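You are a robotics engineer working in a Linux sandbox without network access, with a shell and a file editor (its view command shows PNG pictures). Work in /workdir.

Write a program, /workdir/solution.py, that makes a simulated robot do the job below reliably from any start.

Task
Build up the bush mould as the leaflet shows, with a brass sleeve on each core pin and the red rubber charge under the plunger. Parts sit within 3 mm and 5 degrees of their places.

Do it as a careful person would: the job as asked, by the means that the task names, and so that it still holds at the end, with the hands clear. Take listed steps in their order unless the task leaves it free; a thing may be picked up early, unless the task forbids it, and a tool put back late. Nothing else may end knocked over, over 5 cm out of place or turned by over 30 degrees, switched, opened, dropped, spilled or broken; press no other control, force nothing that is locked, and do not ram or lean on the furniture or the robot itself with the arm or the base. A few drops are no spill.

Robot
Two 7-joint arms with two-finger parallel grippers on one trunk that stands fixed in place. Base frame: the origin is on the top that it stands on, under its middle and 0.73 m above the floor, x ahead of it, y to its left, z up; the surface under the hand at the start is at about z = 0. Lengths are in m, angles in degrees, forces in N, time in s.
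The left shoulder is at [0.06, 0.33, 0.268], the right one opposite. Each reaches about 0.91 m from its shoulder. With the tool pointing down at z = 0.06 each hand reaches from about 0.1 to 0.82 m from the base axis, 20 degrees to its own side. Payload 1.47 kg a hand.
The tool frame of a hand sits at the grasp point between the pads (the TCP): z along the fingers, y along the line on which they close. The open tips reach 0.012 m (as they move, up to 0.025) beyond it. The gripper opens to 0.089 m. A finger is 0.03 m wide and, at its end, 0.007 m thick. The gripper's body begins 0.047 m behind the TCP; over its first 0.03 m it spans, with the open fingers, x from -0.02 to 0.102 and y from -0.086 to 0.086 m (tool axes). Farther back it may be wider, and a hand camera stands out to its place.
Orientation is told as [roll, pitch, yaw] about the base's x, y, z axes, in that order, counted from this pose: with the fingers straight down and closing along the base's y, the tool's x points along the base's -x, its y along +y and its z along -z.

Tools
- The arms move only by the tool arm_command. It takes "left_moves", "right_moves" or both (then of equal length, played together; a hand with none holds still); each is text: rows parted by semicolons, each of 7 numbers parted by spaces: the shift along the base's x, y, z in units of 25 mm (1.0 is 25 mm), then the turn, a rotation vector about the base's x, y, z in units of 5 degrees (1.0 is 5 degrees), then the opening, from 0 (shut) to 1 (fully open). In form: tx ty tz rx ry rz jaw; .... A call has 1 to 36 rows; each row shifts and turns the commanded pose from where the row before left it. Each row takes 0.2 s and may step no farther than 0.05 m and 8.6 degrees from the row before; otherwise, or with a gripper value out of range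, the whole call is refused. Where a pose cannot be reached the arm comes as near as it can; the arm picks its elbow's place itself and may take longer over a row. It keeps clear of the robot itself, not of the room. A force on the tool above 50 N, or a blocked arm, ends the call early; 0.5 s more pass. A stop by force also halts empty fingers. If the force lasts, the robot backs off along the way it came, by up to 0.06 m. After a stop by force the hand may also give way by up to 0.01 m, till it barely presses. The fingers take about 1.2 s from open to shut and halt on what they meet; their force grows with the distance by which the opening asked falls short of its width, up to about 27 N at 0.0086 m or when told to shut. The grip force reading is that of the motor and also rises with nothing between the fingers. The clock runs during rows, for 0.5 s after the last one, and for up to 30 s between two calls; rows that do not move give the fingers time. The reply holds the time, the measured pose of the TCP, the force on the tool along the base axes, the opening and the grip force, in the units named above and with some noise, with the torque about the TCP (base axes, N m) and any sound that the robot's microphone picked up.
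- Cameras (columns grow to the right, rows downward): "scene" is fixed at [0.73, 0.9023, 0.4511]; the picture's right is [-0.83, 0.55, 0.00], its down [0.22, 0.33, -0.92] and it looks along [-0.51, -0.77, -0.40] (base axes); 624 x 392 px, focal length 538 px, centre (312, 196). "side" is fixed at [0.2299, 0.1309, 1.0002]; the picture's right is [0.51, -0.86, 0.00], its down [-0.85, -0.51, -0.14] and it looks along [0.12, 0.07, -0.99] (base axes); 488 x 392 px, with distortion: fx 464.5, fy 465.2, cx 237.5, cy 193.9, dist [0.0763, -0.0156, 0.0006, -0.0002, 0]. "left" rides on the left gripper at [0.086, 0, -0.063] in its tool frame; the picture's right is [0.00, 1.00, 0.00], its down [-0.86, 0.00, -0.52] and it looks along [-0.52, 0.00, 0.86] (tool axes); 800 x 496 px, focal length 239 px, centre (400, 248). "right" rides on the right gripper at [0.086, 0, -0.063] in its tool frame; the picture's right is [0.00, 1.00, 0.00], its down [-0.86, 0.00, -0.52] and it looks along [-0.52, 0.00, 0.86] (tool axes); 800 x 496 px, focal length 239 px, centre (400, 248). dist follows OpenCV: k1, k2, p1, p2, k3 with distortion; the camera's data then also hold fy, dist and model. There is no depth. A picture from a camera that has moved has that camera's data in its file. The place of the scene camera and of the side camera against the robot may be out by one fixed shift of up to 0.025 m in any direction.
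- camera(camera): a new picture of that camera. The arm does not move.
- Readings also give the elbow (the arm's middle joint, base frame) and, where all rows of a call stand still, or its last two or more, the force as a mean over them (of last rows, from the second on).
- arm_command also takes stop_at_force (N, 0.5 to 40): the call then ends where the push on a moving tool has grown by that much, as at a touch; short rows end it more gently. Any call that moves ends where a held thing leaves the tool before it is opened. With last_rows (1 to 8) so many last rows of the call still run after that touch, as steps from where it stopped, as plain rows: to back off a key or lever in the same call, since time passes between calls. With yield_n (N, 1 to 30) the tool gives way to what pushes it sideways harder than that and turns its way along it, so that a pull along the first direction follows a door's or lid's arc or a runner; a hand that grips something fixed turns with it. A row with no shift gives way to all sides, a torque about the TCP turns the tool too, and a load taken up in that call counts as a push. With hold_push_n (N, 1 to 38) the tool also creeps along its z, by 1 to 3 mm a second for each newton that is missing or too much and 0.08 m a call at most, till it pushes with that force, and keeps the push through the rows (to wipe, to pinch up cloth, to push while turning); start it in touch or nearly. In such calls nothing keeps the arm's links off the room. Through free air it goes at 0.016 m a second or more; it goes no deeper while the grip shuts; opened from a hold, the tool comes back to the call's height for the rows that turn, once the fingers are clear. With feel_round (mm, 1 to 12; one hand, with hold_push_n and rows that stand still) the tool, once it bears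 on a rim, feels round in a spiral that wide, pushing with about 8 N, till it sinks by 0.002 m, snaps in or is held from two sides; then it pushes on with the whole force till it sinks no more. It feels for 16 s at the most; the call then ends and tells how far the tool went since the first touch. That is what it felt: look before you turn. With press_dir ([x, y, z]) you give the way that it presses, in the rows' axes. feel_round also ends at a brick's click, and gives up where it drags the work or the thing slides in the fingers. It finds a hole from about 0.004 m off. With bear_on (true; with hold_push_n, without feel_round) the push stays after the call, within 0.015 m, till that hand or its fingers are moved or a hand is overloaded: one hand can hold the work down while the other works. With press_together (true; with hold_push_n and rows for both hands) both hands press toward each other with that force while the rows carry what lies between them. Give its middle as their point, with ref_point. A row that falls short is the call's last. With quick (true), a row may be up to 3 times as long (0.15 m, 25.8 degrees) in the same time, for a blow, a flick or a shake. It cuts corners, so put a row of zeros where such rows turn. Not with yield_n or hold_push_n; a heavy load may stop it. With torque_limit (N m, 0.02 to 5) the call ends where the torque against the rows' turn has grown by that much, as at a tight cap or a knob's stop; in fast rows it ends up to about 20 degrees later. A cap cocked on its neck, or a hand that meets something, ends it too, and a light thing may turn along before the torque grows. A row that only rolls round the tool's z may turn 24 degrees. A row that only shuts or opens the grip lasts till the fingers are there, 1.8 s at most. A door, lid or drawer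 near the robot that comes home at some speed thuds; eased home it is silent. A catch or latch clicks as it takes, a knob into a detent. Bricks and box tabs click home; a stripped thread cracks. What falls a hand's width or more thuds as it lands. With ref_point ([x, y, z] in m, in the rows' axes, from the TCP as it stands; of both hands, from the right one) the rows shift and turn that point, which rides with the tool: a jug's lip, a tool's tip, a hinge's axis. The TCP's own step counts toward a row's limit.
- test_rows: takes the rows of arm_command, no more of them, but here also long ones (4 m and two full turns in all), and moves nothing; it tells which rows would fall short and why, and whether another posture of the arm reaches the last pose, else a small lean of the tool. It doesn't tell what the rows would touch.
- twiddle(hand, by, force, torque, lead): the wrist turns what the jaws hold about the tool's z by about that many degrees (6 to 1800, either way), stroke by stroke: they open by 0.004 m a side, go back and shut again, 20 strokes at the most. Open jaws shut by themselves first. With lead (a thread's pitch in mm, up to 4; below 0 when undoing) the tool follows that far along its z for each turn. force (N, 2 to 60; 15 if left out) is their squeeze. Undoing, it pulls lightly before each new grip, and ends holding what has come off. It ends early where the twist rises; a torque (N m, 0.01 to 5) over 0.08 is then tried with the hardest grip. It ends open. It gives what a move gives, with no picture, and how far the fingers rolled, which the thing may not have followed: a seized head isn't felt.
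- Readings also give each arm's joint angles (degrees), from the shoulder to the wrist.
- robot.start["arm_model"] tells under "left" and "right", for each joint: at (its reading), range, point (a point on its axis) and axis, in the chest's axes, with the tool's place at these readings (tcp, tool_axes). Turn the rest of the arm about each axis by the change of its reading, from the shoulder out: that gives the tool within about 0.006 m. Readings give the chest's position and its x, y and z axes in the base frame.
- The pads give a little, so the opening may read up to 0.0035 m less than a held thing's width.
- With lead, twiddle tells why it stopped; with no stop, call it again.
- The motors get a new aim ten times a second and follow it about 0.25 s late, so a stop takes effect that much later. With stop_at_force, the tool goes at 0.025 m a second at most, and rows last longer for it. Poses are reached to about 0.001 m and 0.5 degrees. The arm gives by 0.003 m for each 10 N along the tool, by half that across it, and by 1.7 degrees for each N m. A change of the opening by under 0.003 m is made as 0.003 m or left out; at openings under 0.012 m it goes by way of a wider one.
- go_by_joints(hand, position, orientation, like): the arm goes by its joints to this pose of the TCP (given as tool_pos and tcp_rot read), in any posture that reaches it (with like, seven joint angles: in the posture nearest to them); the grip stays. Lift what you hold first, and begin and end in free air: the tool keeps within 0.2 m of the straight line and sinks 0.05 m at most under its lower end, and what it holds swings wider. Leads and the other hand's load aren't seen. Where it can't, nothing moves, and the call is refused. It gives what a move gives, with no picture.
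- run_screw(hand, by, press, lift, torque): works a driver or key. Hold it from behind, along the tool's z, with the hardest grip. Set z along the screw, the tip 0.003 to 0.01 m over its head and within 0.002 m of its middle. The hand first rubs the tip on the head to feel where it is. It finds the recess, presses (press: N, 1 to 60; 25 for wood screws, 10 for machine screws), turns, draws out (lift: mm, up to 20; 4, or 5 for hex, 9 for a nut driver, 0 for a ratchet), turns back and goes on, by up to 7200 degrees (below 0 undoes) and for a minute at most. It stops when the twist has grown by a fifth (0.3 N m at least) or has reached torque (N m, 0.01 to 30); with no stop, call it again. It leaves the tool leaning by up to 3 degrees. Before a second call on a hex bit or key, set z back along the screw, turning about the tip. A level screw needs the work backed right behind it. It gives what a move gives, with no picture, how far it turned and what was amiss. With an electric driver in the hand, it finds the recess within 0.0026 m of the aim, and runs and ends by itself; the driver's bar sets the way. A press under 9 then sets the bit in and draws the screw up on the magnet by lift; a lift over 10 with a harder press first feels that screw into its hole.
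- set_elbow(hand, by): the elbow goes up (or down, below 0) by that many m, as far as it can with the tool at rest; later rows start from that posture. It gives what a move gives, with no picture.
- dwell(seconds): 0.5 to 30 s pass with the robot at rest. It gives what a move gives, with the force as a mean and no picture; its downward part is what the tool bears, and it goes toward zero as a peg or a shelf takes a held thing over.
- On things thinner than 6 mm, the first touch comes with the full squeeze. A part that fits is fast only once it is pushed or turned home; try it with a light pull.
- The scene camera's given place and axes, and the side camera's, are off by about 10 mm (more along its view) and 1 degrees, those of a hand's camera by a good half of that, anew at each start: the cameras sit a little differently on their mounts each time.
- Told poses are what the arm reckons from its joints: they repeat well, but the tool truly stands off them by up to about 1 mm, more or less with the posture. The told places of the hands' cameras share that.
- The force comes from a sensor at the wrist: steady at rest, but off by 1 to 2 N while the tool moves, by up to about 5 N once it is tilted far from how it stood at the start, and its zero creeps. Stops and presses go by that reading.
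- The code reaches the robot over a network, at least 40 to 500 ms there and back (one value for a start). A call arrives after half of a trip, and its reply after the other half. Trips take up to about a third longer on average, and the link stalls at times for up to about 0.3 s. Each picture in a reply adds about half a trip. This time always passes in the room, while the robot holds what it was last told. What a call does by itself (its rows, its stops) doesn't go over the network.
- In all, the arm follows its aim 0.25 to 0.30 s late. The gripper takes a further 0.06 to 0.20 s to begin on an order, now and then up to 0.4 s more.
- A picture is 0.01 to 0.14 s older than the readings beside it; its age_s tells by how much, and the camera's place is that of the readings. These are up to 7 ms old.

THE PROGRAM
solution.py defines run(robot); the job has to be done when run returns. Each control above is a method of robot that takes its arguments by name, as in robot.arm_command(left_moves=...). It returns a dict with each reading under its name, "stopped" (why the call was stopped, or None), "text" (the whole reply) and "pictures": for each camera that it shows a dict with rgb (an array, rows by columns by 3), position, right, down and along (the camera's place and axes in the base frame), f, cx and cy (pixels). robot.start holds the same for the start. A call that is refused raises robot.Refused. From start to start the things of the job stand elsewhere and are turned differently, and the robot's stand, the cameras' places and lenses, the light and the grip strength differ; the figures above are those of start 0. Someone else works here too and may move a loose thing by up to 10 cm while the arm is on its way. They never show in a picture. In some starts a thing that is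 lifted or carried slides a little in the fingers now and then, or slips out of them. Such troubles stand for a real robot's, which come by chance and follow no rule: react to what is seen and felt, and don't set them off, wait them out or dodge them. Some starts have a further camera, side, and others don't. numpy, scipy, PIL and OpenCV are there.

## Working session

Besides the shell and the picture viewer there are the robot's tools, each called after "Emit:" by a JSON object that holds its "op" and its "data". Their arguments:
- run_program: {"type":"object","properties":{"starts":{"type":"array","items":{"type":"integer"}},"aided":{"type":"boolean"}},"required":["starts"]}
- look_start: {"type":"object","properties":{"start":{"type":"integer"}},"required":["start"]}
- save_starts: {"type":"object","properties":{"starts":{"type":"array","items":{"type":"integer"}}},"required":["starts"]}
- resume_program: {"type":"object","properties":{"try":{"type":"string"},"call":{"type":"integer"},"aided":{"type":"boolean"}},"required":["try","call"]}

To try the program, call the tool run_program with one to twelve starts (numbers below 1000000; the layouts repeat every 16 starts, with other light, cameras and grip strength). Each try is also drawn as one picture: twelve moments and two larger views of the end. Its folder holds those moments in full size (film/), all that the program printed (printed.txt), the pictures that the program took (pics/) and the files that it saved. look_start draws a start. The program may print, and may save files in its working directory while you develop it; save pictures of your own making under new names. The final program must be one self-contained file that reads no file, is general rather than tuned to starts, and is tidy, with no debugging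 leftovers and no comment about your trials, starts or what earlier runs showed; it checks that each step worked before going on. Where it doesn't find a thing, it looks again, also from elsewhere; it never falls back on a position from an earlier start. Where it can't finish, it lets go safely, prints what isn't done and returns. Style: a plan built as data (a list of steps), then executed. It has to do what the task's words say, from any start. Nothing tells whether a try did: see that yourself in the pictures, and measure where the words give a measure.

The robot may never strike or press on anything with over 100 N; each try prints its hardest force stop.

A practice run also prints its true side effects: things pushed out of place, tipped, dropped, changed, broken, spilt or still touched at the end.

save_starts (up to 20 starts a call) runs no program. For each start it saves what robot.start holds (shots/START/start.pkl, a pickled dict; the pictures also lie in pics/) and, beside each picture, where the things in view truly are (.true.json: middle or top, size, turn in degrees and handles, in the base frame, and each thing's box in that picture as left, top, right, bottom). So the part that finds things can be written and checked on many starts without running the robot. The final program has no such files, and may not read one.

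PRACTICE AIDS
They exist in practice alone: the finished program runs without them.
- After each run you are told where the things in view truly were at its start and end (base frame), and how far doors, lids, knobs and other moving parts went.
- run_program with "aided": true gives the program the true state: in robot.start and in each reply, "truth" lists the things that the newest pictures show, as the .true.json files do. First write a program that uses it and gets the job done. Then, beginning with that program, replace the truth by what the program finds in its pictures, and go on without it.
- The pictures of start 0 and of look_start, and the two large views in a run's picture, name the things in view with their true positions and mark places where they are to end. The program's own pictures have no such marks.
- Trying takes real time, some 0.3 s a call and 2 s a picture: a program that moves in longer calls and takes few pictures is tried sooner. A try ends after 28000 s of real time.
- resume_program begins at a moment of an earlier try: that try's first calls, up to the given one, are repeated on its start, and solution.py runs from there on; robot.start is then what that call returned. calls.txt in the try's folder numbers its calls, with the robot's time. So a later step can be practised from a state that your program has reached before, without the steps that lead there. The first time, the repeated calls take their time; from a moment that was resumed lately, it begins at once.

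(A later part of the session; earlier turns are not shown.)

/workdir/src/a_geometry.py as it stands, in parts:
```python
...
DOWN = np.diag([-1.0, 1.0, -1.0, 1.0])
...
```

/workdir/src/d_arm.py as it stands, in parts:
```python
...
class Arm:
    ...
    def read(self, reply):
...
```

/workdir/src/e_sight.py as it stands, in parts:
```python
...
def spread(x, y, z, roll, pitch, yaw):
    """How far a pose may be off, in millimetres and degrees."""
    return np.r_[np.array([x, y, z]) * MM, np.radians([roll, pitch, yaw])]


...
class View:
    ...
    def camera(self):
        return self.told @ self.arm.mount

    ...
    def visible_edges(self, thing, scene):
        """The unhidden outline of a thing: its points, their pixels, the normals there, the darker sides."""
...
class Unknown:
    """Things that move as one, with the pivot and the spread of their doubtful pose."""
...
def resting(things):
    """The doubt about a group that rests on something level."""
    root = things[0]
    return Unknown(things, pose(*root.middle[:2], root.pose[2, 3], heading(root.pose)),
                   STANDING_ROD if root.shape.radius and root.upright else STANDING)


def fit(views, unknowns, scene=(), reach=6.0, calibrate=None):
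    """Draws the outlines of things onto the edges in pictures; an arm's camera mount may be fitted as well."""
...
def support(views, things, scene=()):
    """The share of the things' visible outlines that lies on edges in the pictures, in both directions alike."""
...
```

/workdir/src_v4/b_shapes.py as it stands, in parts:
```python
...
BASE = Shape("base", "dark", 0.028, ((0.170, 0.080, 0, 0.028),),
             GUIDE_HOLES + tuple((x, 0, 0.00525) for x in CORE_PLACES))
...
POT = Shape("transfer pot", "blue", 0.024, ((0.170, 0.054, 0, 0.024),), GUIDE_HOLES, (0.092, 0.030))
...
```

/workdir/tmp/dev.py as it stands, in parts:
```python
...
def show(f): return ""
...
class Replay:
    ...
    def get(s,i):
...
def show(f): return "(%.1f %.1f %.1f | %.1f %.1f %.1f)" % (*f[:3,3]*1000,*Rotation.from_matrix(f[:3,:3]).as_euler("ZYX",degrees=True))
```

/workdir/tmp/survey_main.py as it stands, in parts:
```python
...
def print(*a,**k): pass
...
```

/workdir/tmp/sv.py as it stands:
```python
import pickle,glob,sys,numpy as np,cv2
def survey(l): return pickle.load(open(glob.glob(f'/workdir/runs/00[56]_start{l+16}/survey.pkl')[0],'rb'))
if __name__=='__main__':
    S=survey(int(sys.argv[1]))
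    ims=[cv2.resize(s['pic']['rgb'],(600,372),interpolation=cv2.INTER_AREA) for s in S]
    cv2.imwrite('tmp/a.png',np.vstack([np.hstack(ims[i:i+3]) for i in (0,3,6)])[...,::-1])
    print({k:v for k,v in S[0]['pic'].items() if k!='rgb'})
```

```bash
cd /workdir; ls runs | tail -4; grep -vE "^ +[0-9.]+ [lr] |^    view|elbow|in socket" runs/016_start39/log.txt | cut -c1-170 | head -70
```

```text
014_start44
014_start46
014_start47
016_start39
grip right 2.11 (-1.0 0.0 19.4 | 0.0 14.0 0.0) 0.054 0.068 0
   doubt transfer pot 0.49 (777.9 -65.1 -0.0 | -0.9 0.0 0.0)
   search transfer pot [778, -65, 12]u 0.50*0.80 [811, -66, 12]u 0.32*0.56 [748, -64, 12]u 0.28*0.53
seen transfer pot 0.49 (777.9 -65.1 -0.0 | -0.9 0.0 0.0) moved 8.0
SETBACK the transfer pot isn't where it was
grip right 1.28 (1.0 0.0 19.4 | 0.0 -14.0 0.0) 0.054 0.068 0
   doubt transfer pot 0.37 (772.3 -64.8 -0.0 | -0.2 0.0 0.0)
   search transfer pot [768, -65, 12]u 0.42*0.74 [731, -64, 12]u 0.33*0.50 [785, -66, 12]u 0.29*0.40
SETBACK the transfer pot isn't where it was
seek transfer pot [772, -66, 12]u 0.37*0.70 [804, -67, 12]u 0.25*0.45 [745, -65, 12]u 0.25*0.43
close transfer pot [772, -66, 12]u 0.37*0.71 [744, -65, 12]u 0.24*0.44 [511, -27, 65]u 0.15*0.60
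seek transfer pot [770, -66, 12]u 0.71*0.75 [506, -27, 66]uS 0.35*0.60 [749, -65, 12]u 0.37*0.50
close transfer pot [770, -65, 12]u 0.84*0.88 [747, -65, 12]u 0.27*0.56 [771, -80, 27]l 0.32*0.28
grip right 3.02 (-11.0 0.0 19.4 | 0.0 -14.0 0.0) 0.054 0.068 0
   doubt transfer pot 0.46 (769.7 -65.0 0.0 | 177.6 0.0 0.0)
   search transfer pot [770, -65, 12]u 0.46*0.75 [731, -64, 12]u 0.34*0.51 [789, -66, 12]u 0.28*0.39
seen transfer pot 0.46 (769.7 -65.0 0.0 | 177.6 0.0 0.0) moved 2.4
   doubt transfer pot 0.36 (769.7 -67.0 0.0 | 178.4 0.0 0.0)
   search transfer pot [766, -62, 12]u 0.30*0.56 [731, -62, 12]u 0.31*0.42 [792, -63, 12]u 0.30*0.35
SETBACK the transfer pot isn't where it was
seek transfer pot [772, -66, 12]u 0.37*0.70 [803, -67, 12]u 0.25*0.44 [748, -66, 12]u 0.24*0.44
close transfer pot [772, -66, 12]u 0.37*0.70 [803, -67, 12]u 0.24*0.44 [511, -29, 65]u 0.16*0.60
seek transfer pot [770, -66, 12]u 0.75*0.75 [506, -27, 66]uS 0.36*0.60 [748, -66, 12]u 0.37*0.51
close transfer pot [770, -65, 12]u 0.85*0.88 [753, -65, 12]u 0.31*0.56 [507, -26, 66]uS 0.17*0.60
grip right 3.11 (-1.0 0.0 19.4 | 0.0 14.0 0.0) 0.054 0.068 0
   doubt transfer pot 0.49 (771.9 -64.1 0.0 | 178.5 0.0 0.0)
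   search transfer pot [772, -65, 12]u 0.49*0.79 [811, -66, 12]u 0.32*0.55 [749, -64, 12]u 0.29*0.53
seen transfer pot 0.49 (771.9 -64.1 -0.0 | 178.5 0.0 0.0) moved 2.8
   doubt transfer pot 0.39 (771.5 -63.2 0.0 | 178.4 0.0 0.0)
   search transfer pot [781, -63, 12]u 0.38*0.71 [810, -66, 12]u 0.26*0.52 [829, -68, 12]u 0.29*0.46
SETBACK the transfer pot isn't where it was
seek transfer pot [772, -66, 12]u 0.38*0.70 [751, -66, 12]u 0.24*0.44 [801, -67, 12]u 0.24*0.44
close transfer pot [772, -66, 12]u 0.40*0.72 [744, -65, 12]u 0.25*0.45 [754, -84, 27]l 0.25*0.29
seek transfer pot [770, -66, 12]u 0.74*0.75 [506, -27, 66]uS 0.34*0.60 [748, -66, 12]u 0.38*0.51
close transfer pot [770, -65, 12]u 0.85*0.88 [748, -65, 12]u 0.29*0.57 [507, -27, 66]uS 0.14*0.60
grip left 3.56 (-2.5 0.0 22.1 | 0.0 28.0 0.0) 0.054 0.068 0
seen transfer pot 0.90 (769.9 -64.9 0.0 | 178.7 0.0 0.0) moved 0.5
seen transfer pot 0.88 (769.7 -64.9 0.0 | 178.7 0.0 0.0) moved 0.3
at pick (0.2 0.4 -0.4 | -0.1 0.0 -0.2)
seen transfer pot 0.85 (769.8 -65.0 0.0 | 178.7 0.0 0.0) moved 0.2
hold SLID px 3.0 (0.56, '(0.1 -0.8 0.4 | 0.2 0.3 -0.1)') (0.81, '(1.6 -0.8 1.0 | 0.1 -0.2 -0.1)')
   true-est [1.1, -0.2, 0.3] tilt true 0 est 0.4
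hold  px 0.1 (0.82, '(-0.0 -0.1 -0.1 | -0.1 0.0 -0.1)') (0.82, '(-0.0 -0.1 -0.1 | -0.1 0.1 -0.1)')
   true-est [-0.3, -0.6, 0.2] tilt true 0 est 0.2
hold  px 0.1 (0.82, '(-0.0 -0.1 -0.1 | -0.1 -0.0 -0.1)') (0.82, '(-0.0 -0.1 -0.1 | -0.1 -0.0 -0.1)')
   true-est [0.3, -0.0, 0.6] tilt true 0 est 0.2
seen base 0.77 (507.5 -27.0 -0.0 | 98.8 0.0 0.0) moved 0.8
hold  px 0.1 (0.86, '(-0.0 -0.1 -0.1 | -0.0 0.0 -0.1)') (0.86, '(-0.1 -0.1 -0.2 | -0.1 0.1 -0.1)')
   true-est [0.7, -0.6, 0.3] tilt true 0 est 0.2
at mouth (0.1 0.1 0.0 | -0.0 0.0 -0.0)
underside at 8 0.0539
before release (0.2 -0.3 -0.1 | 0.1 0.1 -0.1)
seen base 0.81 (508.1 -26.9 -0.0 | 98.7 0.0 0.0) moved 0.7
play (0.7 1.6 54.0 | 0.1 0.0 0.0) (1.1 -0.0 28.0 | 0.3 0.0 0.0) [-0.0017  0.0004]
seen base 0.90 (508.0 -27.5 -0.0 | 98.8 0.0 0.0) moved 1.1
underside at 8 0.0536
before release (-0.2 -1.5 -0.4 | 0.0 0.3 0.0)
seen base 0.83 (507.8 -26.5 -0.0 | 98.8 0.0 0.0) moved 1.1
play (-1.3 -0.2 54.0 | 0.1 0.0 0.0) (-0.2 -3.5 28.0 | 3.4 0.0 0.0) [ 0.0004 -0.0013]
seen base 0.86 (508.0 -27.0 -0.0 | 98.7 0.0 0.0) moved 0.7
underside at 8 0.053
before release (-0.5 -1.8 -1.0 | -0.0 0.5 -0.1)
seen base 0.68 (508.1 -26.8 -0.0 | 98.8 0.0 0.0) moved 0.3
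play (-1.3 -0.6 54.0 | -0.0 0.0 0.0) (-0.2 -3.4 28.0 | 3.6 0.0 0.0) [ 0.0008 -0.0012]
==== done: transfer pot
grip left 0.49 (0.0 0.0 13.0 | 0.0 0.0 0.0) 0.022 0.036 0
seen rubber charge 0.91 (580.6 236.8 0.0 | 23.2 0.0 0.0) moved 0.1
seen rubber charge 0.95 (580.2 237.3 -0.0 | 23.3 0.0 0.0) moved 0.7
at pick (0.0 0.6 -0.4 | 0.0 0.1 -0.0)
seen rubber charge 0.93 (580.3 237.4 -0.0 | 23.3 0.0 0.0) moved 0.1
```

```bash
cd /workdir && awk '/at mouth/{f=1} /done: transfer/{f=0} f' runs/016_start39/log.txt | grep -vE "^    view|in socket" | cut -c1-150 | sed -e 's/ T\[[^]]*\]//'
```

```text
at mouth (0.1 0.1 0.0 | -0.0 0.0 -0.0)
    1121.4 l (505.8 -20.9 88.9 | 98.9 28.1 -0.2) F[-0.4, 0.5, -1.8] w54.0 g28 j[15, 121, -82] stopped in row 20 (left hand): the 
underside at 8 0.0539
before release (0.2 -0.3 -0.1 | 0.1 0.1 -0.1)
    1122.8 l (505.8 -20.9 88.8 | 98.9 28.1 -0.2) F[-0.6, 0.0, 0.5] w63.5 g0 j[15, 121, -82] 
    1125.6 l (506.0 -21.1 132.2 | 98.9 28.1 -0.2) F[-0.6, 0.3, 0.4] w63.5 g0 j[13, 121, -77] 
seen base 0.81 (508.1 -26.9 -0.0 | 98.7 0.0 0.0) moved 0.7
    1128.9 l (452.7 -61.8 226.3 | 141.3 -0.2 0.1) F[-0.2, -0.2, 0.4] w63.5 g0 j[2, 96, 6] 
    1132.7 l (566.9 -48.9 205.3 | 51.3 -0.1 0.1) F[-0.3, -0.3, 0.2] w63.5 g0 j[13, 73, -88] 
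    1138.9 l (446.9 -5.4 205.3 | -128.6 0.2 0.0) F[-0.2, 0.3, 0.2] w63.5 g0 j[-8, 110, 91] 
play (0.7 1.6 54.0 | 0.1 0.0 0.0) (1.1 -0.0 28.0 | 0.3 0.0 0.0) [-0.0017  0.0004]
    1145.0 l (505.6 -21.9 132.6 | 98.9 28.0 -0.1) F[-0.5, 0.0, 0.6] w63.5 g0 j[14, 121, -77] 
seen base 0.90 (508.0 -27.5 -0.0 | 98.8 0.0 0.0) moved 1.1
    1148.0 l (505.6 -20.6 88.7 | 98.9 28.0 -0.1) F[-0.5, 0.1, 0.5] w63.5 g0 j[16, 121, -82] 
    1150.3 l (505.8 -20.6 88.9 | 98.9 28.1 -0.1) F[-0.5, -0.2, 1.2] w54.0 g28 j[16, 121, -82] 
    1151.9 l (507.5 -20.7 89.4 | 98.6 28.0 -0.6) F[-0.9, 0.3, -4.1] w54.0 g27 j[16, 121, -82] 
    1153.5 l (507.2 -21.5 91.2 | 98.9 28.1 -0.1) F[-0.2, 1.0, -3.8] w54.0 g28 j[16, 121, -81] 
    1155.5 l (507.7 -21.5 88.6 | 98.9 28.3 -0.1) F[-0.4, 0.9, -1.2] w54.0 g28 j[16, 121, -82] stopped in row 7 (left hand): the f
underside at 8 0.0536
before release (-0.2 -1.5 -0.4 | 0.0 0.3 0.0)
    1156.9 l (507.7 -21.5 88.5 | 98.9 28.3 -0.1) F[-0.4, 0.3, 0.6] w63.5 g0 j[16, 121, -82] 
    1159.7 l (507.1 -21.3 132.8 | 98.9 28.3 -0.1) F[-0.5, 0.1, 0.3] w63.5 g0 j[15, 120, -77] 
seen base 0.83 (507.8 -26.5 -0.0 | 98.8 0.0 0.0) moved 1.1
    1163.0 l (455.7 -62.7 225.9 | 141.3 -0.1 0.2) F[-0.4, 0.2, 0.2] w63.5 g0 j[3, 96, 6] 
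    1166.7 l (567.6 -50.3 205.8 | 51.2 0.0 0.0) F[-0.4, 0.1, -0.1] w63.5 g0 j[14, 73, -87] 
    1172.9 l (449.0 -6.4 206.5 | -128.3 0.2 -0.2) F[0.0, 0.1, 0.2] w63.5 g0 j[-8, 109, 92] 
play (-1.3 -0.2 54.0 | 0.1 0.0 0.0) (-0.2 -3.5 28.0 | 3.4 0.0 0.0) [ 0.0004 -0.0013]
    1178.9 l (508.1 -21.6 131.6 | 98.9 28.0 0.0) F[-0.4, 0.6, 0.3] w63.5 g0 j[16, 120, -76] 
seen base 0.86 (508.0 -27.0 -0.0 | 98.7 0.0 0.0) moved 0.7
    1182.0 l (508.1 -21.2 88.2 | 98.8 28.4 -0.2) F[-0.8, 0.3, 0.3] w63.5 g0 j[18, 121, -82] 
    1183.8 l (507.7 -21.2 88.3 | 98.8 28.4 -0.2) F[-0.3, 0.4, 0.3] w54.0 g28 j[18, 121, -82] 
    1185.3 l (507.6 -20.5 89.0 | 98.8 28.3 -0.2) F[-0.6, 0.2, -3.8] w54.0 g28 j[18, 121, -82] 
    1187.3 l (508.0 -21.2 87.9 | 98.8 28.5 -0.2) F[-1.6, 0.1, 4.1] w54.0 g27 j[18, 121, -82] 
underside at 8 0.053
before release (-0.5 -1.8 -1.0 | -0.0 0.5 -0.1)
    1188.9 l (507.6 -20.3 84.9 | 98.8 28.5 -0.2) F[-0.4, 0.2, 0.6] w63.5 g0 j[18, 121, -82] 
    1191.9 l (507.6 -20.5 132.2 | 98.8 28.5 -0.2) F[-0.5, 0.1, 0.5] w63.5 g0 j[17, 121, -77] 
seen base 0.68 (508.1 -26.8 -0.0 | 98.8 0.0 0.0) moved 0.3
    1195.3 l (456.3 -62.0 226.6 | 141.4 -0.1 0.0) F[-0.3, 0.3, 0.1] w63.5 g0 j[5, 96, 7] 
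    1199.1 l (568.0 -50.1 205.9 | 51.5 -0.1 0.2) F[-0.3, 0.2, 0.0] w63.5 g0 j[16, 72, -87] 
    1205.3 l (450.0 -6.3 205.4 | -128.6 0.0 0.0) F[-0.2, 0.0, 0.3] w63.5 g0 j[-4, 109, 92] 
play (-1.3 -0.6 54.0 | -0.0 0.0 0.0) (-0.2 -3.4 28.0 | 3.6 0.0 0.0) [ 0.0008 -0.0012]
at mouth (-0.7 0.2 -0.4 | -0.2 0.1 0.0)
    1235.7 l (508.1 -27.2 105.3 | 98.9 -0.3 -0.0) F[-0.2, 0.1, 0.0] w21.3 g28 j[8, 101, -39] 
underside at 8 0.0743
seen base 0.89 (508.3 -27.1 -0.0 | 98.8 0.0 0.0) moved 0.2
before release (0.1 -0.1 14.3 | 0.2 0.1 -0.0)
    1237.6 l (508.1 -27.2 105.3 | 98.4 -0.3 0.0) F[-0.5, 0.1, 0.3] w30.4 g0 j[8, 101, -40] 
    1239.5 l (507.4 -26.9 128.0 | 98.4 -0.3 0.0) F[-0.3, 0.1, 0.0] w30.4 g0 j[9, 100, -40] 
seen base 0.92 (508.3 -27.3 -0.0 | 98.7 0.0 0.0) moved 0.3
==== done: rubber charge
grip left 0.05177375454607304 (0.0 0.0 22.0 | 0.0 0.0 0.0) 0.042 0.056 0
    1243.9 l (665.2 130.0 123.6 | -149.6 -0.1 0.4) F[-0.4, 0.3, 0.0] w56.2 g0 j[-13, 80, 43] 
seen plunger 0.68 (663.9 130.2 0.0 | 30.4 0.0 0.0) moved 0.5
    1247.4 l (663.7 129.7 64.7 | -149.7 -0.2 -0.1) F[-0.6, 0.2, 0.0] w56.2 g0 j[-12, 83, 43] 
seen plunger 0.68 (663.8 130.2 0.0 | 30.1 0.0 0.0) moved 0.4
    1249.1 l (663.7 129.8 64.6 | -149.7 -0.2 -0.1) F[-0.5, -0.2, -0.1] w56.2 g0 j[-12, 83, 43] 
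    1251.9 l (663.3 130.7 37.8 | -149.7 0.4 -0.1) F[-0.1, 0.2, 0.2] w56.2 g0 j[-12, 84, 43] 
at pick (-0.2 -0.7 0.2 | -0.2 0.4 0.1)
seen plunger 0.79 (663.6 130.3 -0.0 | 30.1 0.0 0.0) moved 0.3
    1253.8 l (663.3 130.6 37.8 | -150.0 0.4 -0.1) F[0.2, 0.1, 0.1] w42.2 g28 j[-12, 84, 42] 
    1256.7 l (663.6 130.6 136.0 | -150.0 0.4 -0.1) F[-0.6, 0.2, -2.7] w42.2 g27 j[-15, 80, 43] 
hold  px 1.6 (0.55, '(0.2 -0.7 0.6 | 0.1 0.2 -0.1)') (0.79, '(0.8 -0.8 0.9 | 0.0 -0.1 -0.2)')
   true-est [2.3, 0.6, 0.4] tilt true 0 est 0.0
    1261.0 l (419.3 -41.3 141.5 | 99.2 0.1 0.0) F[-0.1, 0.4, -2.2] w42.2 g28 j[10, 114, -33] 
hold  px 1.7 (0.55, '(0.3 -1.0 0.3 | -0.1 0.4 -0.0)') (0.79, '(0.6 -0.9 1.1 | 0.1 -0.1 -0.1)')
   true-est [1.2, 0.6, 0.2] tilt true 0 est 0.1
    1263.7 l (596.6 -15.0 141.2 | 98.1 0.1 0.1) F[-0.3, -0.2, -2.4] w42.2 g27 j[4, 78, -48] 
hold  px 1.9 (0.46, '(0.2 -0.2 0.3 | -0.3 0.2 -0.0)') (0.73, '(1.8 0.2 -0.6 | 0.0 1.1 -0.1)')
   true-est [1.2, -1.0, -0.2] tilt true 0 est 0.3
seen base 0.71 (507.8 -27.2 -0.0 | 98.8 0.0 0.0) moved 0.7
    1266.2 l (508.0 -28.7 140.9 | 98.5 0.1 0.0) F[-0.4, 0.0, -2.4] w42.2 g28 j[6, 99, -41] 
    1267.7 l (508.4 -27.4 127.7 | 98.5 0.1 0.0) F[-0.3, 0.2, -2.0] w42.2 g27 j[6, 100, -41] 
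hold  px 1.8 (0.56, '(0.3 -1.0 0.3 | 0.0 0.3 0.0)') (0.78, '(0.7 -0.8 1.0 | 0.0 -0.1 -0.0)')
   true-est [1.5, -0.2, 0.6] tilt true 0 est 0.1
    1269.6 l (507.6 -28.0 119.2 | 99.0 0.1 0.0) F[-0.1, 0.0, -2.1] w42.2 g27 j[6, 101, -40] 
at mouth (-0.0 -0.2 -0.1 | -0.2 -0.0 0.0)
    1272.5 l (507.7 -27.4 108.9 | 99.0 0.3 -0.1) F[0.3, 0.8, -1.5] w42.2 g28 j[6, 102, -40] stopped in row 12 (left hand): the for
underside at 8 0.0708
before release (0.5 -0.5 -0.2 | 0.2 0.2 -0.1)
    1274.1 l (507.7 -27.4 108.8 | 99.0 0.3 -0.1) F[-0.4, 0.1, 0.3] w51.7 g0 j[6, 102, -40] 
    1276.7 l (507.6 -27.9 148.7 | 99.0 0.3 -0.1) F[-0.5, 0.4, -0.1] w51.7 g0 j[7, 99, -40] 
seen base 0.79 (507.1 -27.5 -0.0 | 98.9 0.0 0.0) moved 0.9
==== done: plunger
    1284.8 l (203.5 602.0 393.4 | -118.7 0.0 0.1) F[0.0, 0.1, -0.1] w51.7 g0 j[-25, 118, 16] 
    1286.1 l (186.9 601.7 400.2 | -114.9 -0.2 0.0) F[-0.4, 0.2, 0.0] w51.7 g0 j[-25, 117, 18] 
```

```bash
cd /workdir && cat > tmp/t48.py <<'E'
exec(open('/workdir/tmp/dev.py').read())
import os
R=Replay('016_start39');print(len(R.files),len(R.meta));R.files=R.files[-len(R.meta):]
for i,m in enumerate(R.meta):
    T={t['name']:t for t in m['truth']}
    if 'transfer pot' in T and T['transfer pot']['centre'][2]>0.03 and i<len(R.meta)-8:
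        v,sc,h=R.get(i);b=next(t for t in sc if t.shape is BASE);pot=next((t for t in sc if t.shape is POT),None)
        s=''
        if pot is not None:
            p0=pot.pose;fit([v],[Unknown([pot],pot.pose,spread(3,3,.2,.1,.1,1))],sc,3.0);s+=' pot '+show(pot.pose)[:24]+'%.2f'%support([v],[pot],sc)
        fit([v],[resting([b])],sc,3.0)
        print(i,'held' if h else '    ',T['transfer pot']['centre'],T.get('mould base',{}).get('centre'),s,'base',show(b.pose)[:20],'%.2f'%support([v],[b],sc),len(v.visible_edges(b,sc)[0]),(v.camera[:3,3]*1000).round())
E
python tmp/t48.py
```

```text
97 97
63 held [0.771, -0.065, 0.11] [0.509, -0.027, 0.014]  pot (769.8 -65.1 97.8 | 178.0.79 base (508.2 -27.1 -0.0 |  0.00 0 [812. -72. 220.]
64 held [0.419, -0.041, 0.111] [0.509, -0.027, 0.014]  pot (418.4 -41.3 99.2 | 98.70.81 base (508.2 -27.1 -0.0 |  0.00 1 [419. -83. 222.]
65 held [0.596, -0.013, 0.11] [0.509, -0.027, 0.014]  pot (595.9 -12.5 98.4 | 98.80.82 base (508.2 -27.1 -0.0 |  0.00 3 [596. -54. 221.]
66 held [0.507, -0.028, 0.098] [0.509, -0.027, 0.014]  pot (506.2 -27.4 86.0 | 98.80.86 base (507.5 -27.0 -0.0 |  0.00 0 [507. -69. 208.]
67      [0.507, -0.027, 0.066] [0.509, -0.027, 0.014]  base (508.1 -26.9 -0.1 |  0.64 86 [507. -68. 220.]
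68      [0.507, -0.027, 0.066] [0.509, -0.027, 0.014]  pot (506.4 -28.0 54.0 | 98.90.87 base (507.9 -27.7 -0.1 |  0.61 88 [ 513. -118.  281.]
69      [0.507, -0.027, 0.066] [0.509, -0.027, 0.014]  pot (506.2 -27.9 54.0 | 98.90.90 base (507.6 -27.6 -0.1 |  0.87 68 [ 510. -110.  260.]
70      [0.507, -0.027, 0.066] [0.509, -0.027, 0.014]  pot (506.0 -28.1 54.0 | 98.90.81 base (507.7 -27.0 0.0 | 9 0.86 81 [502.  55. 260.]
71      [0.507, -0.027, 0.066] [0.509, -0.027, 0.014]  pot (506.4 -27.1 54.0 | 98.80.89 base (507.9 -26.9 -0.1 |  0.87 82 [507. -69. 220.]
72      [0.509, -0.029, 0.066] [0.509, -0.027, 0.014]  base (507.8 -26.6 -0.1 |  0.74 86 [508. -68. 220.]
73      [0.509, -0.029, 0.066] [0.509, -0.027, 0.014]  pot (508.3 -29.0 54.0 | 98.90.88 base (507.6 -27.5 -0.1 |  0.85 64 [ 516. -119.  281.]
74      [0.509, -0.029, 0.066] [0.509, -0.027, 0.014]  pot (508.1 -28.8 54.0 | 98.90.90 base (507.5 -27.2 -0.1 |  0.89 71 [ 511. -111.  261.]
75      [0.509, -0.029, 0.066] [0.509, -0.027, 0.014]  pot (508.3 -29.1 54.0 | 98.90.79 base (508.2 -27.7 0.1 | 9 0.88 71 [504.  54. 262.]
76      [0.509, -0.029, 0.066] [0.509, -0.027, 0.014]  pot (508.5 -28.3 54.0 | 98.80.84 base (507.9 -26.7 -0.1 |  0.83 77 [509. -69. 219.]
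77      [0.509, -0.028, 0.066] [0.509, -0.027, 0.014]  base (508.1 -26.9 -0.1 |  0.63 83 [508. -67. 220.]
78      [0.509, -0.028, 0.066] [0.509, -0.027, 0.014]  pot (508.6 -28.6 54.0 | 98.80.89 base (507.6 -27.2 -0.1 |  0.84 65 [ 517. -118.  282.]
79      [0.509, -0.028, 0.066] [0.509, -0.027, 0.014]  pot (508.9 -28.6 54.0 | 98.80.86 base (507.9 -27.4 -0.1 |  0.88 66 [ 512. -112.  261.]
80      [0.509, -0.028, 0.066] [0.509, -0.027, 0.014]  pot (508.5 -28.8 54.0 | 98.80.82 base (508.1 -27.8 0.0 | 9 0.88 71 [505.  54. 261.]
81      [0.509, -0.028, 0.066] [0.509, -0.027, 0.014]  pot (506.0 -31.2 54.0 | 98.80.60 base (505.9 -29.8 0.0 | 9 0.81 68 [658. 264. 179.]
82      [0.509, -0.028, 0.066] [0.509, -0.027, 0.014]  pot (508.7 -28.7 54.0 | 98.80.00 base (504.8 -30.3 0.0 | 9 0.55 56 [658. 264. 104.]
83      [0.509, -0.028, 0.066] [0.509, -0.027, 0.014]  pot (508.7 -28.7 54.0 | 98.80.00 base (504.2 -30.8 0.0 | 9 0.62 43 [658. 264.  86.]
84 held [0.509, -0.028, 0.066] [0.509, -0.027, 0.014]  pot (506.6 -31.3 54.0 | 98.80.71 base (506.1 -29.2 0.0 | 9 0.81 69 [658. 264. 183.]
85 held [0.509, -0.028, 0.066] [0.509, -0.027, 0.014]  pot (508.9 -28.5 54.0 | 98.80.87 base (508.0 -27.1 -0.0 |  0.72 40 [ 514. -111.  189.]
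86 held [0.509, -0.028, 0.066] [0.509, -0.027, 0.014]  pot (509.0 -28.3 54.1 | 98.70.88 base (508.1 -27.1 -0.0 |  0.72 39 [ 514. -110.  176.]
87 held [0.509, -0.028, 0.066] [0.509, -0.027, 0.014]  pot (509.1 -28.3 54.1 | 98.80.86 base (508.3 -27.2 -0.0 |  0.78 39 [ 515. -110.  160.]
88      [0.509, -0.028, 0.066] [0.509, -0.027, 0.014]  pot (509.1 -28.5 54.0 | 98.70.92 base (508.2 -27.4 0.0 | 9 0.72 35 [ 514. -110.  183.]
```

```bash
cd /workdir && awk '/view 65$/{f=1} /view 67$/{f=0} f' runs/016_start39/log.txt | cut -c1-150 | sed -e 's/ T\[[^]]*\]//'; cat >> tmp/t48.py <<'E'
for i in (63,64,65,66,67):
    v,sc,h=R.get(i);print(i,show(v.tool@DOWN),R.meta[i]['hold'] is not None and show(R.meta[i]['hold']),show(v.tool@R.meta[67]['hold']))
E
python tmp/t48.py | tail -5
```

```text
    view 65
hold  px 0.1 (0.82, '(-0.0 -0.1 -0.1 | -0.1 -0.0 -0.1)') (0.82, '(-0.0 -0.1 -0.1 | -0.1 -0.0 -0.1)')
   true-est [0.3, -0.0, 0.6] tilt true 0 est 0.2
seen base 0.77 (507.5 -27.0 -0.0 | 98.8 0.0 0.0) moved 0.8
elbow
    1111.4 l (595.4 -7.3 133.1 | 98.9 28.1 -0.1) F[-0.3, -0.1, -3.9] w54.0 g27 j[8, 103, -78] 
    1113.2 l (505.3 -21.0 133.8 | 98.9 28.0 -0.1) F[-0.6, 0.2, -4.0] w54.0 g27 j[12, 121, -77] 
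    1114.8 l (505.7 -21.7 121.1 | 98.9 28.0 -0.1) F[-0.5, 0.0, -3.7] w54.0 g28 j[13, 121, -78] 
    view 66
hold  px 0.1 (0.86, '(-0.0 -0.1 -0.1 | -0.0 0.0 -0.1)') (0.86, '(-0.1 -0.1 -0.2 | -0.1 0.1 -0.1)')
   true-est [0.7, -0.6, 0.3] tilt true 0 est 0.2
    1116.9 l (505.5 -21.4 112.0 | 98.9 28.0 -0.1) F[-0.5, 0.2, -3.8] w54.0 g27 j[13, 121, -80] 
at mouth (0.1 0.1 0.0 | -0.0 0.0 -0.0)
    1121.4 l (505.8 -20.9 88.9 | 98.9 28.1 -0.2) F[-0.4, 0.5, -1.8] w54.0 g28 j[15, 121, -82] stopped in row 20 (left hand): the 
underside at 8 0.0539
before release (0.2 -0.3 -0.1 | 0.1 0.1 -0.1)
    1122.8 l (505.8 -20.9 88.8 | 98.9 28.1 -0.2) F[-0.6, 0.0, 0.5] w63.5 g0 j[15, 121, -82] 
    1125.6 l (506.0 -21.1 132.2 | 98.9 28.1 -0.2) F[-0.6, 0.3, 0.4] w63.5 g0 j[13, 121, -77] 
63 (764.0 -65.9 132.9 | 178.7 27.5 -0.1) (-12.7 0.0 32.9 | 180.0 27.8 180.0) (769.7 -65.1 97.8 | 178.6 -0.4 0.0)
64 (416.6 -35.5 134.3 | 98.9 28.0 0.0) (-11.1 -0.8 33.8 | -179.8 28.0 -179.8) (418.4 -41.3 99.3 | 98.7 0.0 0.2)
65 (594.1 -6.7 133.4 | 99.0 28.0 0.0) (-11.1 -0.8 33.7 | -179.8 27.9 -179.8) (595.8 -12.5 98.4 | 98.8 0.0 0.2)
66 (504.5 -21.6 121.0 | 99.0 28.0 0.0) (-11.1 -0.9 33.7 | -179.8 28.0 -179.8) (506.3 -27.4 86.0 | 98.8 0.0 0.2)
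67 (504.9 -21.2 132.3 | 99.0 28.1 -0.1) (-11.2 -0.9 33.7 | -179.8 28.0 -179.8) (506.7 -27.0 97.3 | 98.8 0.1 0.1)
```

```bash
cd /workdir && wc -l src/*.py && cat build.sh && cat src/a_geometry.py src/b_shapes.py src/c_steps.py
```

```text
   96 src/a_geometry.py
  218 src/b_shapes.py
   38 src/c_steps.py
  221 src/d_arm.py
  203 src/e_sight.py
  200 src/f_search.py
  253 src/g_plan.py
  156 src/h_bench.py
  190 src/i_hands.py
  328 src/j_job.py
   78 src/z_dev.py
 1981 total
#!/bin/bash
# ./build.sh [final]
cd /workdir
if [ "$1" = final ]; then cat src/[a-y]_*.py | grep -v '#DEV' > solution.py; else cat src/[a-z]_*.py > solution.py; fi
python -m py_compile solution.py && wc -l solution.py
"""Builds up the bush mould as its leaflet shows.

The hand cameras find the parts by their known outlines. Each part is looked at from close by, gripped,
measured again in the fingers, set in its place by feel and checked there before the next one is taken.
"""
import itertools
from dataclasses import dataclass, field, replace

import cv2
import numpy as np
from scipy.spatial.transform import Rotation

# ---------------------------------------------------------------------------------------------------
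# Poses: 4 x 4 matrices, lengths in metres, angles in degrees
# ---------------------------------------------------------------------------------------------------

MM = 0.001
DOWN = np.diag([-1.0, 1.0, -1.0, 1.0])


def pose(x=0.0, y=0.0, z=0.0, yaw=0.0, pitch=0.0, roll=0.0):
    out = np.eye(4)
    out[:3, :3] = Rotation.from_euler("ZYX", [yaw, pitch, roll], degrees=True).as_matrix()
    out[:3, 3] = x, y, z
    return out


def twist(step):
    """The pose made of a shift and a rotation vector in radians."""
    out = np.eye(4)
    out[:3, :3] = Rotation.from_rotvec(step[3:]).as_matrix()
    out[:3, 3] = step[:3]
    return out


def inverse(frame):
    return np.linalg.inv(frame)


def apply(frame, points):
    return np.asarray(points) @ frame[:3, :3].T + frame[:3, 3]


def shifted(frame, x=0.0, y=0.0, z=0.0):
    out = frame.copy()
    out[:3, 3] += x, y, z
    return out


def bearing_of(direction):
    return np.degrees(np.arctan2(direction[1], direction[0]))


def heading(frame):
    return bearing_of(frame[:, 0])


def tilt(frame):
    return np.degrees(np.arccos(np.clip(frame[2, 2], -1, 1)))


def angle_between(a, b):
    return np.degrees(Rotation.from_matrix(a[:3, :3].T @ b[:3, :3]).magnitude())


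def distance(a, b):
    return float(np.linalg.norm(a[:3, 3] - b[:3, 3]))


def wrap(angle, period=360.0):
    return (angle + period / 2) % period - period / 2


def unit(vectors):
    return vectors / (np.linalg.norm(vectors, axis=-1, keepdims=True) + 1e-12)


def spaced(start, end, step):
    """Points along a segment, about a step apart, ends included."""
    count = max(2, int(np.linalg.norm(np.subtract(end, start)) / step) + 2)
    return np.linspace(start, end, count)


def corners(low, high):
    return np.array(list(itertools.product(*zip(low, high))))


def circle(x, y, z, radius, count):
    angles = np.arange(count) * 2 * np.pi / count
    return np.c_[x + radius * np.cos(angles), y + radius * np.sin(angles), np.full(count, z)]


class Setback(Exception):
    """Something didn't go as planned; the step may be tried again."""


# ---------------------------------------------------------------------------------------------------
# The things on the bench; each one's frame lies under its middle, x along its length
# ---------------------------------------------------------------------------------------------------

@dataclass(frozen=True)
class Shape:
    name: str
    colour: str
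    height: float
    boxes: tuple = ()   # length, width, bottom, top; the topmost last
    holes: tuple = ()   # x, y, radius
    pocket: tuple = ()  # length, width
    rounding: float = 0.0
    radius: float = 0.0
    bore: float = 0.0

    @property
    def width(self):
        return 2 * self.radius or self.boxes[-1][1]

    @property
    def length(self):
        return 2 * self.radius or self.boxes[-1][0]


CORE_PLACES, GUIDE_PLACES = (-0.034, 0.0, 0.034), (-0.069, 0.069)
CORE_STORE = ((-0.042, -0.023), (0.0, -0.023), (0.042, -0.023))
GUIDE_STORE = ((-0.028, 0.023), (0.028, 0.023))
STORE_FLOOR, CHAMFER, TAPER = 0.004, 0.001, 0.0012

GUIDE_HOLES = tuple((x, 0, 0.0073) for x in GUIDE_PLACES)
BASE = Shape("base", "dark", 0.028, ((0.170, 0.080, 0, 0.028),),
             GUIDE_HOLES + tuple((x, 0, 0.00525) for x in CORE_PLACES))
PLATE = Shape("cavity plate", "steel", 0.026, ((0.170, 0.054, 0, 0.026),),
              GUIDE_HOLES + tuple((x, 0, 0.013) for x in CORE_PLACES))
POT = Shape("transfer pot", "blue", 0.024, ((0.170, 0.054, 0, 0.024),), GUIDE_HOLES, (0.092, 0.030))
CHARGE = Shape("rubber charge", "red", 0.011, ((0.078, 0.022, 0, 0.011),), rounding=0.002)
PLUNGER = Shape("plunger", "steel", 0.027, ((0.090, 0.028, 0, 0.017), (0.104, 0.042, 0.017, 0.027)))
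BLOCK = Shape("pin block", "", 0.018, ((0.125, 0.080, 0, 0.018),),
              tuple((*at, 0.006) for at in CORE_STORE) + tuple((*at, 0.008) for at in GUIDE_STORE))
CORE_PIN = Shape("core pin", "steel", 0.043, radius=0.005)
GUIDE_PIN = Shape("guide pin", "dark", 0.064, radius=0.007)
SLEEVE = Shape("brass sleeve", "brass", 0.025, radius=0.008, bore=0.0054)
LEAFLET = Shape("leaflet", "", 0.265)
STORES = {CORE_PIN: CORE_STORE, GUIDE_PIN: GUIDE_STORE}


def on_leaflet(x, up):
    """The point of the leaflet's leaning face that lies so far up from its foot."""
    return np.array([x, -0.0965 + up * np.cos(np.radians(62)), up * np.sin(np.radians(62))])


LEAFLET_RULES = (0.0, 0.009, 0.096, 0.184, 0.270, 0.301)


def straight_edges(shape):
    if shape is LEAFLET:
        return ([(on_leaflet(-0.2, up), on_leaflet(0.2, up)) for up in LEAFLET_RULES]
                + [(on_leaflet(x, 0.009), on_leaflet(x, 0.27)) for x in (-0.21, -0.201, 0, 0.201, 0.21)])
    boxes = shape.boxes + ((shape.pocket + (shape.height, shape.height),) if shape.pocket else ())
    edges = []
    for length, width, bottom, top in boxes:
        ends = np.unique(corners((-length / 2, -width / 2, bottom), (length / 2, width / 2, top)), axis=0)
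        edges += [(a, b) for a, b in itertools.combinations(ends, 2) if np.count_nonzero(a != b) == 1]
    return edges


def along_edges(edges, step):
    """Points along straight edges, and the edges' directions there."""
    points = [spaced(a, b, step) for a, b in edges]
    return (np.vstack([(row[1:] + row[:-1]) / 2 for row in points]),
            np.vstack([unit(np.diff(row, axis=0)) for row in points]))


def along_loop(loop, step):
    """Evenly spaced points along a closed line, and its directions there."""
    loop = np.vstack([loop, loop[:1]])
    run = np.r_[0, np.cumsum(np.linalg.norm(np.diff(loop, axis=0), axis=1))]
    at = np.linspace(0, run[-1], max(10, int(run[-1] / step)), endpoint=False) + 1e-6
    segment = np.searchsorted(run, at) - 1
    directions = unit(loop[segment + 1] - loop[segment])
    return loop[segment] + directions * (at - run[segment])[:, None], directions


def hole_mouth(x, y, z, radius, eye):
    """The rim of a chamfered bore as it shows from an eye, drawn on the face around it."""
    throat = circle(x, y, z - CHAMFER, radius, 32)
    seen = throat + (eye - throat) * CHAMFER / max(eye[2] - z + CHAMFER, 0.005) - (x, y, z)
    out = np.linalg.norm(seen, axis=1, keepdims=True)
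    return seen * np.minimum(1, (radius + CHAMFER) / out) + (x, y, z)


def silhouette(shape, eye):
    """The outer line of a rod or a rounded box as it shows from an eye."""
    if shape.radius:
        taper, length = (0.0, 0.0) if shape.bore else (TAPER, 0.0025)
        hull = np.vstack([circle(0, 0, z, shape.radius - inset, 40) for z, inset in
                          ((0, taper), (length, 0), (shape.height - length, 0), (shape.height, taper))])
    else:
        half = np.array([shape.length, shape.width, shape.height]) / 2 - shape.rounding
        ball = np.vstack([circle(0, 0, np.sin(up), np.cos(up), 12) for up in np.radians(range(-90, 91, 18))])
        hull = (corners(-half, half)[:, None] + shape.rounding * ball).reshape(-1, 3) + (0, 0, shape.height / 2)
    ahead = unit(np.array([0, 0, shape.height / 2]) - eye)
    across = np.linalg.svd(ahead[None])[2][1:]
    flat = (hull - eye) @ across.T / ((hull - eye) @ ahead)[:, None]
    return hull[cv2.convexHull(flat.astype(np.float32), returnPoints=False)[:, 0]]


def outline(shape, eye, step):
    """The edges that can show from an eye: points, directions and whether the left side is the darker one."""
    if shape.radius or shape.rounding:
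        parts = [(*along_loop(silhouette(shape, eye), step / 2), False)]
        for z, facing in ((shape.height, 1), (0.0, -1)):
            if shape.radius and facing * (eye[2] - z) > 0.3 * np.hypot(*eye[:2]):
                end = circle(0, 0, z, shape.bore or shape.radius - TAPER, 32)[::facing]
                parts.append((*along_loop(end, step / 2), bool(shape.bore)))
    else:
        parts = [(*along_edges(straight_edges(shape), step * (3 if shape is LEAFLET else 1)), False)]
        if eye[2] > shape.height:
            parts += [(*along_loop(hole_mouth(x, y, shape.height, radius, eye), step), True)
                      for x, y, radius in shape.holes]
    return (np.vstack([part[0] for part in parts]), np.vstack([part[1] for part in parts]),
            np.concatenate([np.full(len(part[0]), part[2]) for part in parts]))


def crosses_box(eye, points, low, high):
    """Which of the sight lines from an eye to points pass through a box."""
    rays = points - eye + 1e-12
    near, far = (np.asarray(low) - eye) / rays, (np.asarray(high) - eye) / rays
    return np.maximum(np.minimum(near, far).max(1), 0) < np.minimum(np.maximum(near, far).min(1), 1)


def crosses_rod(eye, points, radius, bottom, top):
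    rays = points - eye + 1e-12
    limits = np.sort(np.c_[(bottom - eye[2]) / rays[:, 2], (top - eye[2]) / rays[:, 2]], axis=1).clip(0, 1)
    nearest = np.clip(-(rays[:, :2] @ eye[:2]) / (rays[:, :2] ** 2).sum(1), *limits.T)
    return (limits[:, 0] < limits[:, 1]) & (np.linalg.norm(eye[:2] + nearest[:, None] * rays[:, :2], axis=1) < radius)


@dataclass(eq=False)
class Thing:
    shape: Shape
    pose: np.ndarray
    holder: object = None  # the block or the base that it is set into

    @property
    def middle(self):
        return apply(self.pose, (0, 0, self.shape.height / 2))

    @property
    def bottom(self):
        return self.skin()[:, 2].min()

    @property
    def top(self):
        return self.skin()[:, 2].max()

    @property
    def upright(self):
        return tilt(self.pose) < 20

    def contains(self, points, grown=0.0):
        shape, local = self.shape, apply(inverse(self.pose), points)
        aside = (np.linalg.norm(local[..., :2], axis=-1) - shape.radius if shape.radius else
                 (np.abs(local[..., :2]) - (shape.length / 2, shape.width / 2)).max(-1))
        return np.maximum(aside, np.abs(local[..., 2] - shape.height / 2) - shape.height / 2) < grown

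    def overlaps(self, other):
        return self.shape is not LEAFLET and (other.contains(self.skin(), -0.003).any() or other.contains(self.middle))

    def hides(self, eye, points, grown=0.0):
        """Which points are hidden from an eye by this thing, taken so much larger."""
        shape, back = self.shape, inverse(self.pose)
        eye, points = apply(back, eye), apply(back, points)
        if shape.radius:
            return crosses_rod(eye, points, shape.radius + grown + 0.3 * MM, 0, shape.height)
        hidden, inset = np.zeros(len(points), bool), 0.2 * MM + shape.rounding / 3 - grown
        for length, width, bottom, top in shape.boxes:
            half = np.array([length, width]) / 2 - inset
            hidden |= crosses_box(eye, points, (*-half, bottom + inset), (*half, top - inset))
        if shape.pocket:
            half = np.array(shape.pocket) / 2
            inside = (np.abs(points[:, :2]) < half).all(1) & (points[:, 2] > 0.004)
            hidden &= ~(inside & crosses_box(eye, points, (*-half, shape.height - 0.1 * MM), (*half, shape.height)))
        return hidden

    def skin(self):
        """Points all over its surface."""
        shape = self.shape
        if shape is LEAFLET:
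            far = 1 if np.linalg.norm(apply(self.pose, (1, 0, 0))) > np.linalg.norm(apply(self.pose, (-1, 0, 0))) else -1
            ups = np.linspace(0, 0.301, 26)
            face = [spaced(on_leaflet(-0.215 * far, up), on_leaflet(0.6 * far, up), 0.012) for up in ups]
            cheek = [spaced(row[0], (row[0, 0], 0.1, row[0, 2]), 0.012) for row in face]
            return apply(self.pose, np.vstack(face + cheek))
        if shape.radius:
            return apply(self.pose, np.vstack([circle(0, 0, z, shape.radius, 10)
                                               for z in np.linspace(0, shape.height, 10)]))
        points = [along_edges(straight_edges(shape), 0.005)[0]]
        points += [spaced((-shape.length / 2, y, shape.height), (shape.length / 2, y, shape.height), 0.007)
                   for y in np.arange(-shape.width / 2, shape.width / 2, 0.007)]
        return apply(self.pose, np.vstack(points))


def settled(shape, turn):
    """A thing's pose when it is turned so and rests on the level, with its middle over the origin."""
    thing = Thing(shape, turn)
    return shifted(turn, *-thing.middle[:2], -thing.bottom)


def on_side(shape):
    """The pose of a thing that has fallen over and lies along x."""
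    if shape.radius:
        return settled(shape, pose(pitch=90))
    foot, head = shape.boxes[0], shape.boxes[-1]
    return settled(shape, pose(roll=np.degrees(np.arctan2(head[2] or 1, (head[1] - foot[1]) / 2))))


# ---------------------------------------------------------------------------------------------------
# The plan: the leaflet's steps in their order
# ---------------------------------------------------------------------------------------------------

@dataclass(frozen=True)
class Step:
    title: str
    shape: Shape
    x: float      # its place along the base
    seat: float   # the height of its underside once it is home
    mouth: float  # the height of its underside when it first meets the mould
    floor: float  # the height of the face that the fingers have to stay above
    tips: tuple   # how far down the part the fingers may reach, the best first
    centred: bool = False     # whether it is brought to the middle of its play on the guide pins
    follows_pot: float = 0.0  # the share of the pot's play that its place goes along with

    @property
    def drops_in(self):
        """Whether the part falls the last bit, because the fingers can't go down with it."""
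        return self.seat + self.tips[0] < self.floor

    @property
    def hides_mould(self):
        """Whether the part is so large that the camera can't see the mould past it."""
        return self.shape.length > 0.1


PLAN = ([Step(f"core pin {n}", CORE_PIN, x, 0.010, 0.028, 0.028, (0.027,)) for n, x in enumerate(CORE_PLACES, 1)]
        + [Step(f"sleeve {n}", SLEEVE, x, 0.028, 0.053, 0.028, (0.009, 0.013)) for n, x in enumerate(CORE_PLACES, 1)]
        + [Step(f"guide pin {n}", GUIDE_PIN, x, 0.010, 0.028, 0.028, (0.044,)) for n, x in enumerate(GUIDE_PLACES, 1)]
        + [Step("cavity plate", PLATE, 0, 0.028, 0.074, 0.028, (0.009, 0.014)),
           Step("transfer pot", POT, 0, 0.054, 0.074, 0.054, (0.008, 0.013), centred=True),
           Step("rubber charge", CHARGE, 0, 0.060, 0.078, 0.078, (0.005,), follows_pot=0.5),
           Step("plunger", PLUNGER, 0, 0.071, 0.078, 0.078, (0.014,), follows_pot=0.8)])
TOLERANCE, TURN_TOLERANCE = 0.003, 5.0
SNUG = 0.0008  # near enough to the middle of its play
```

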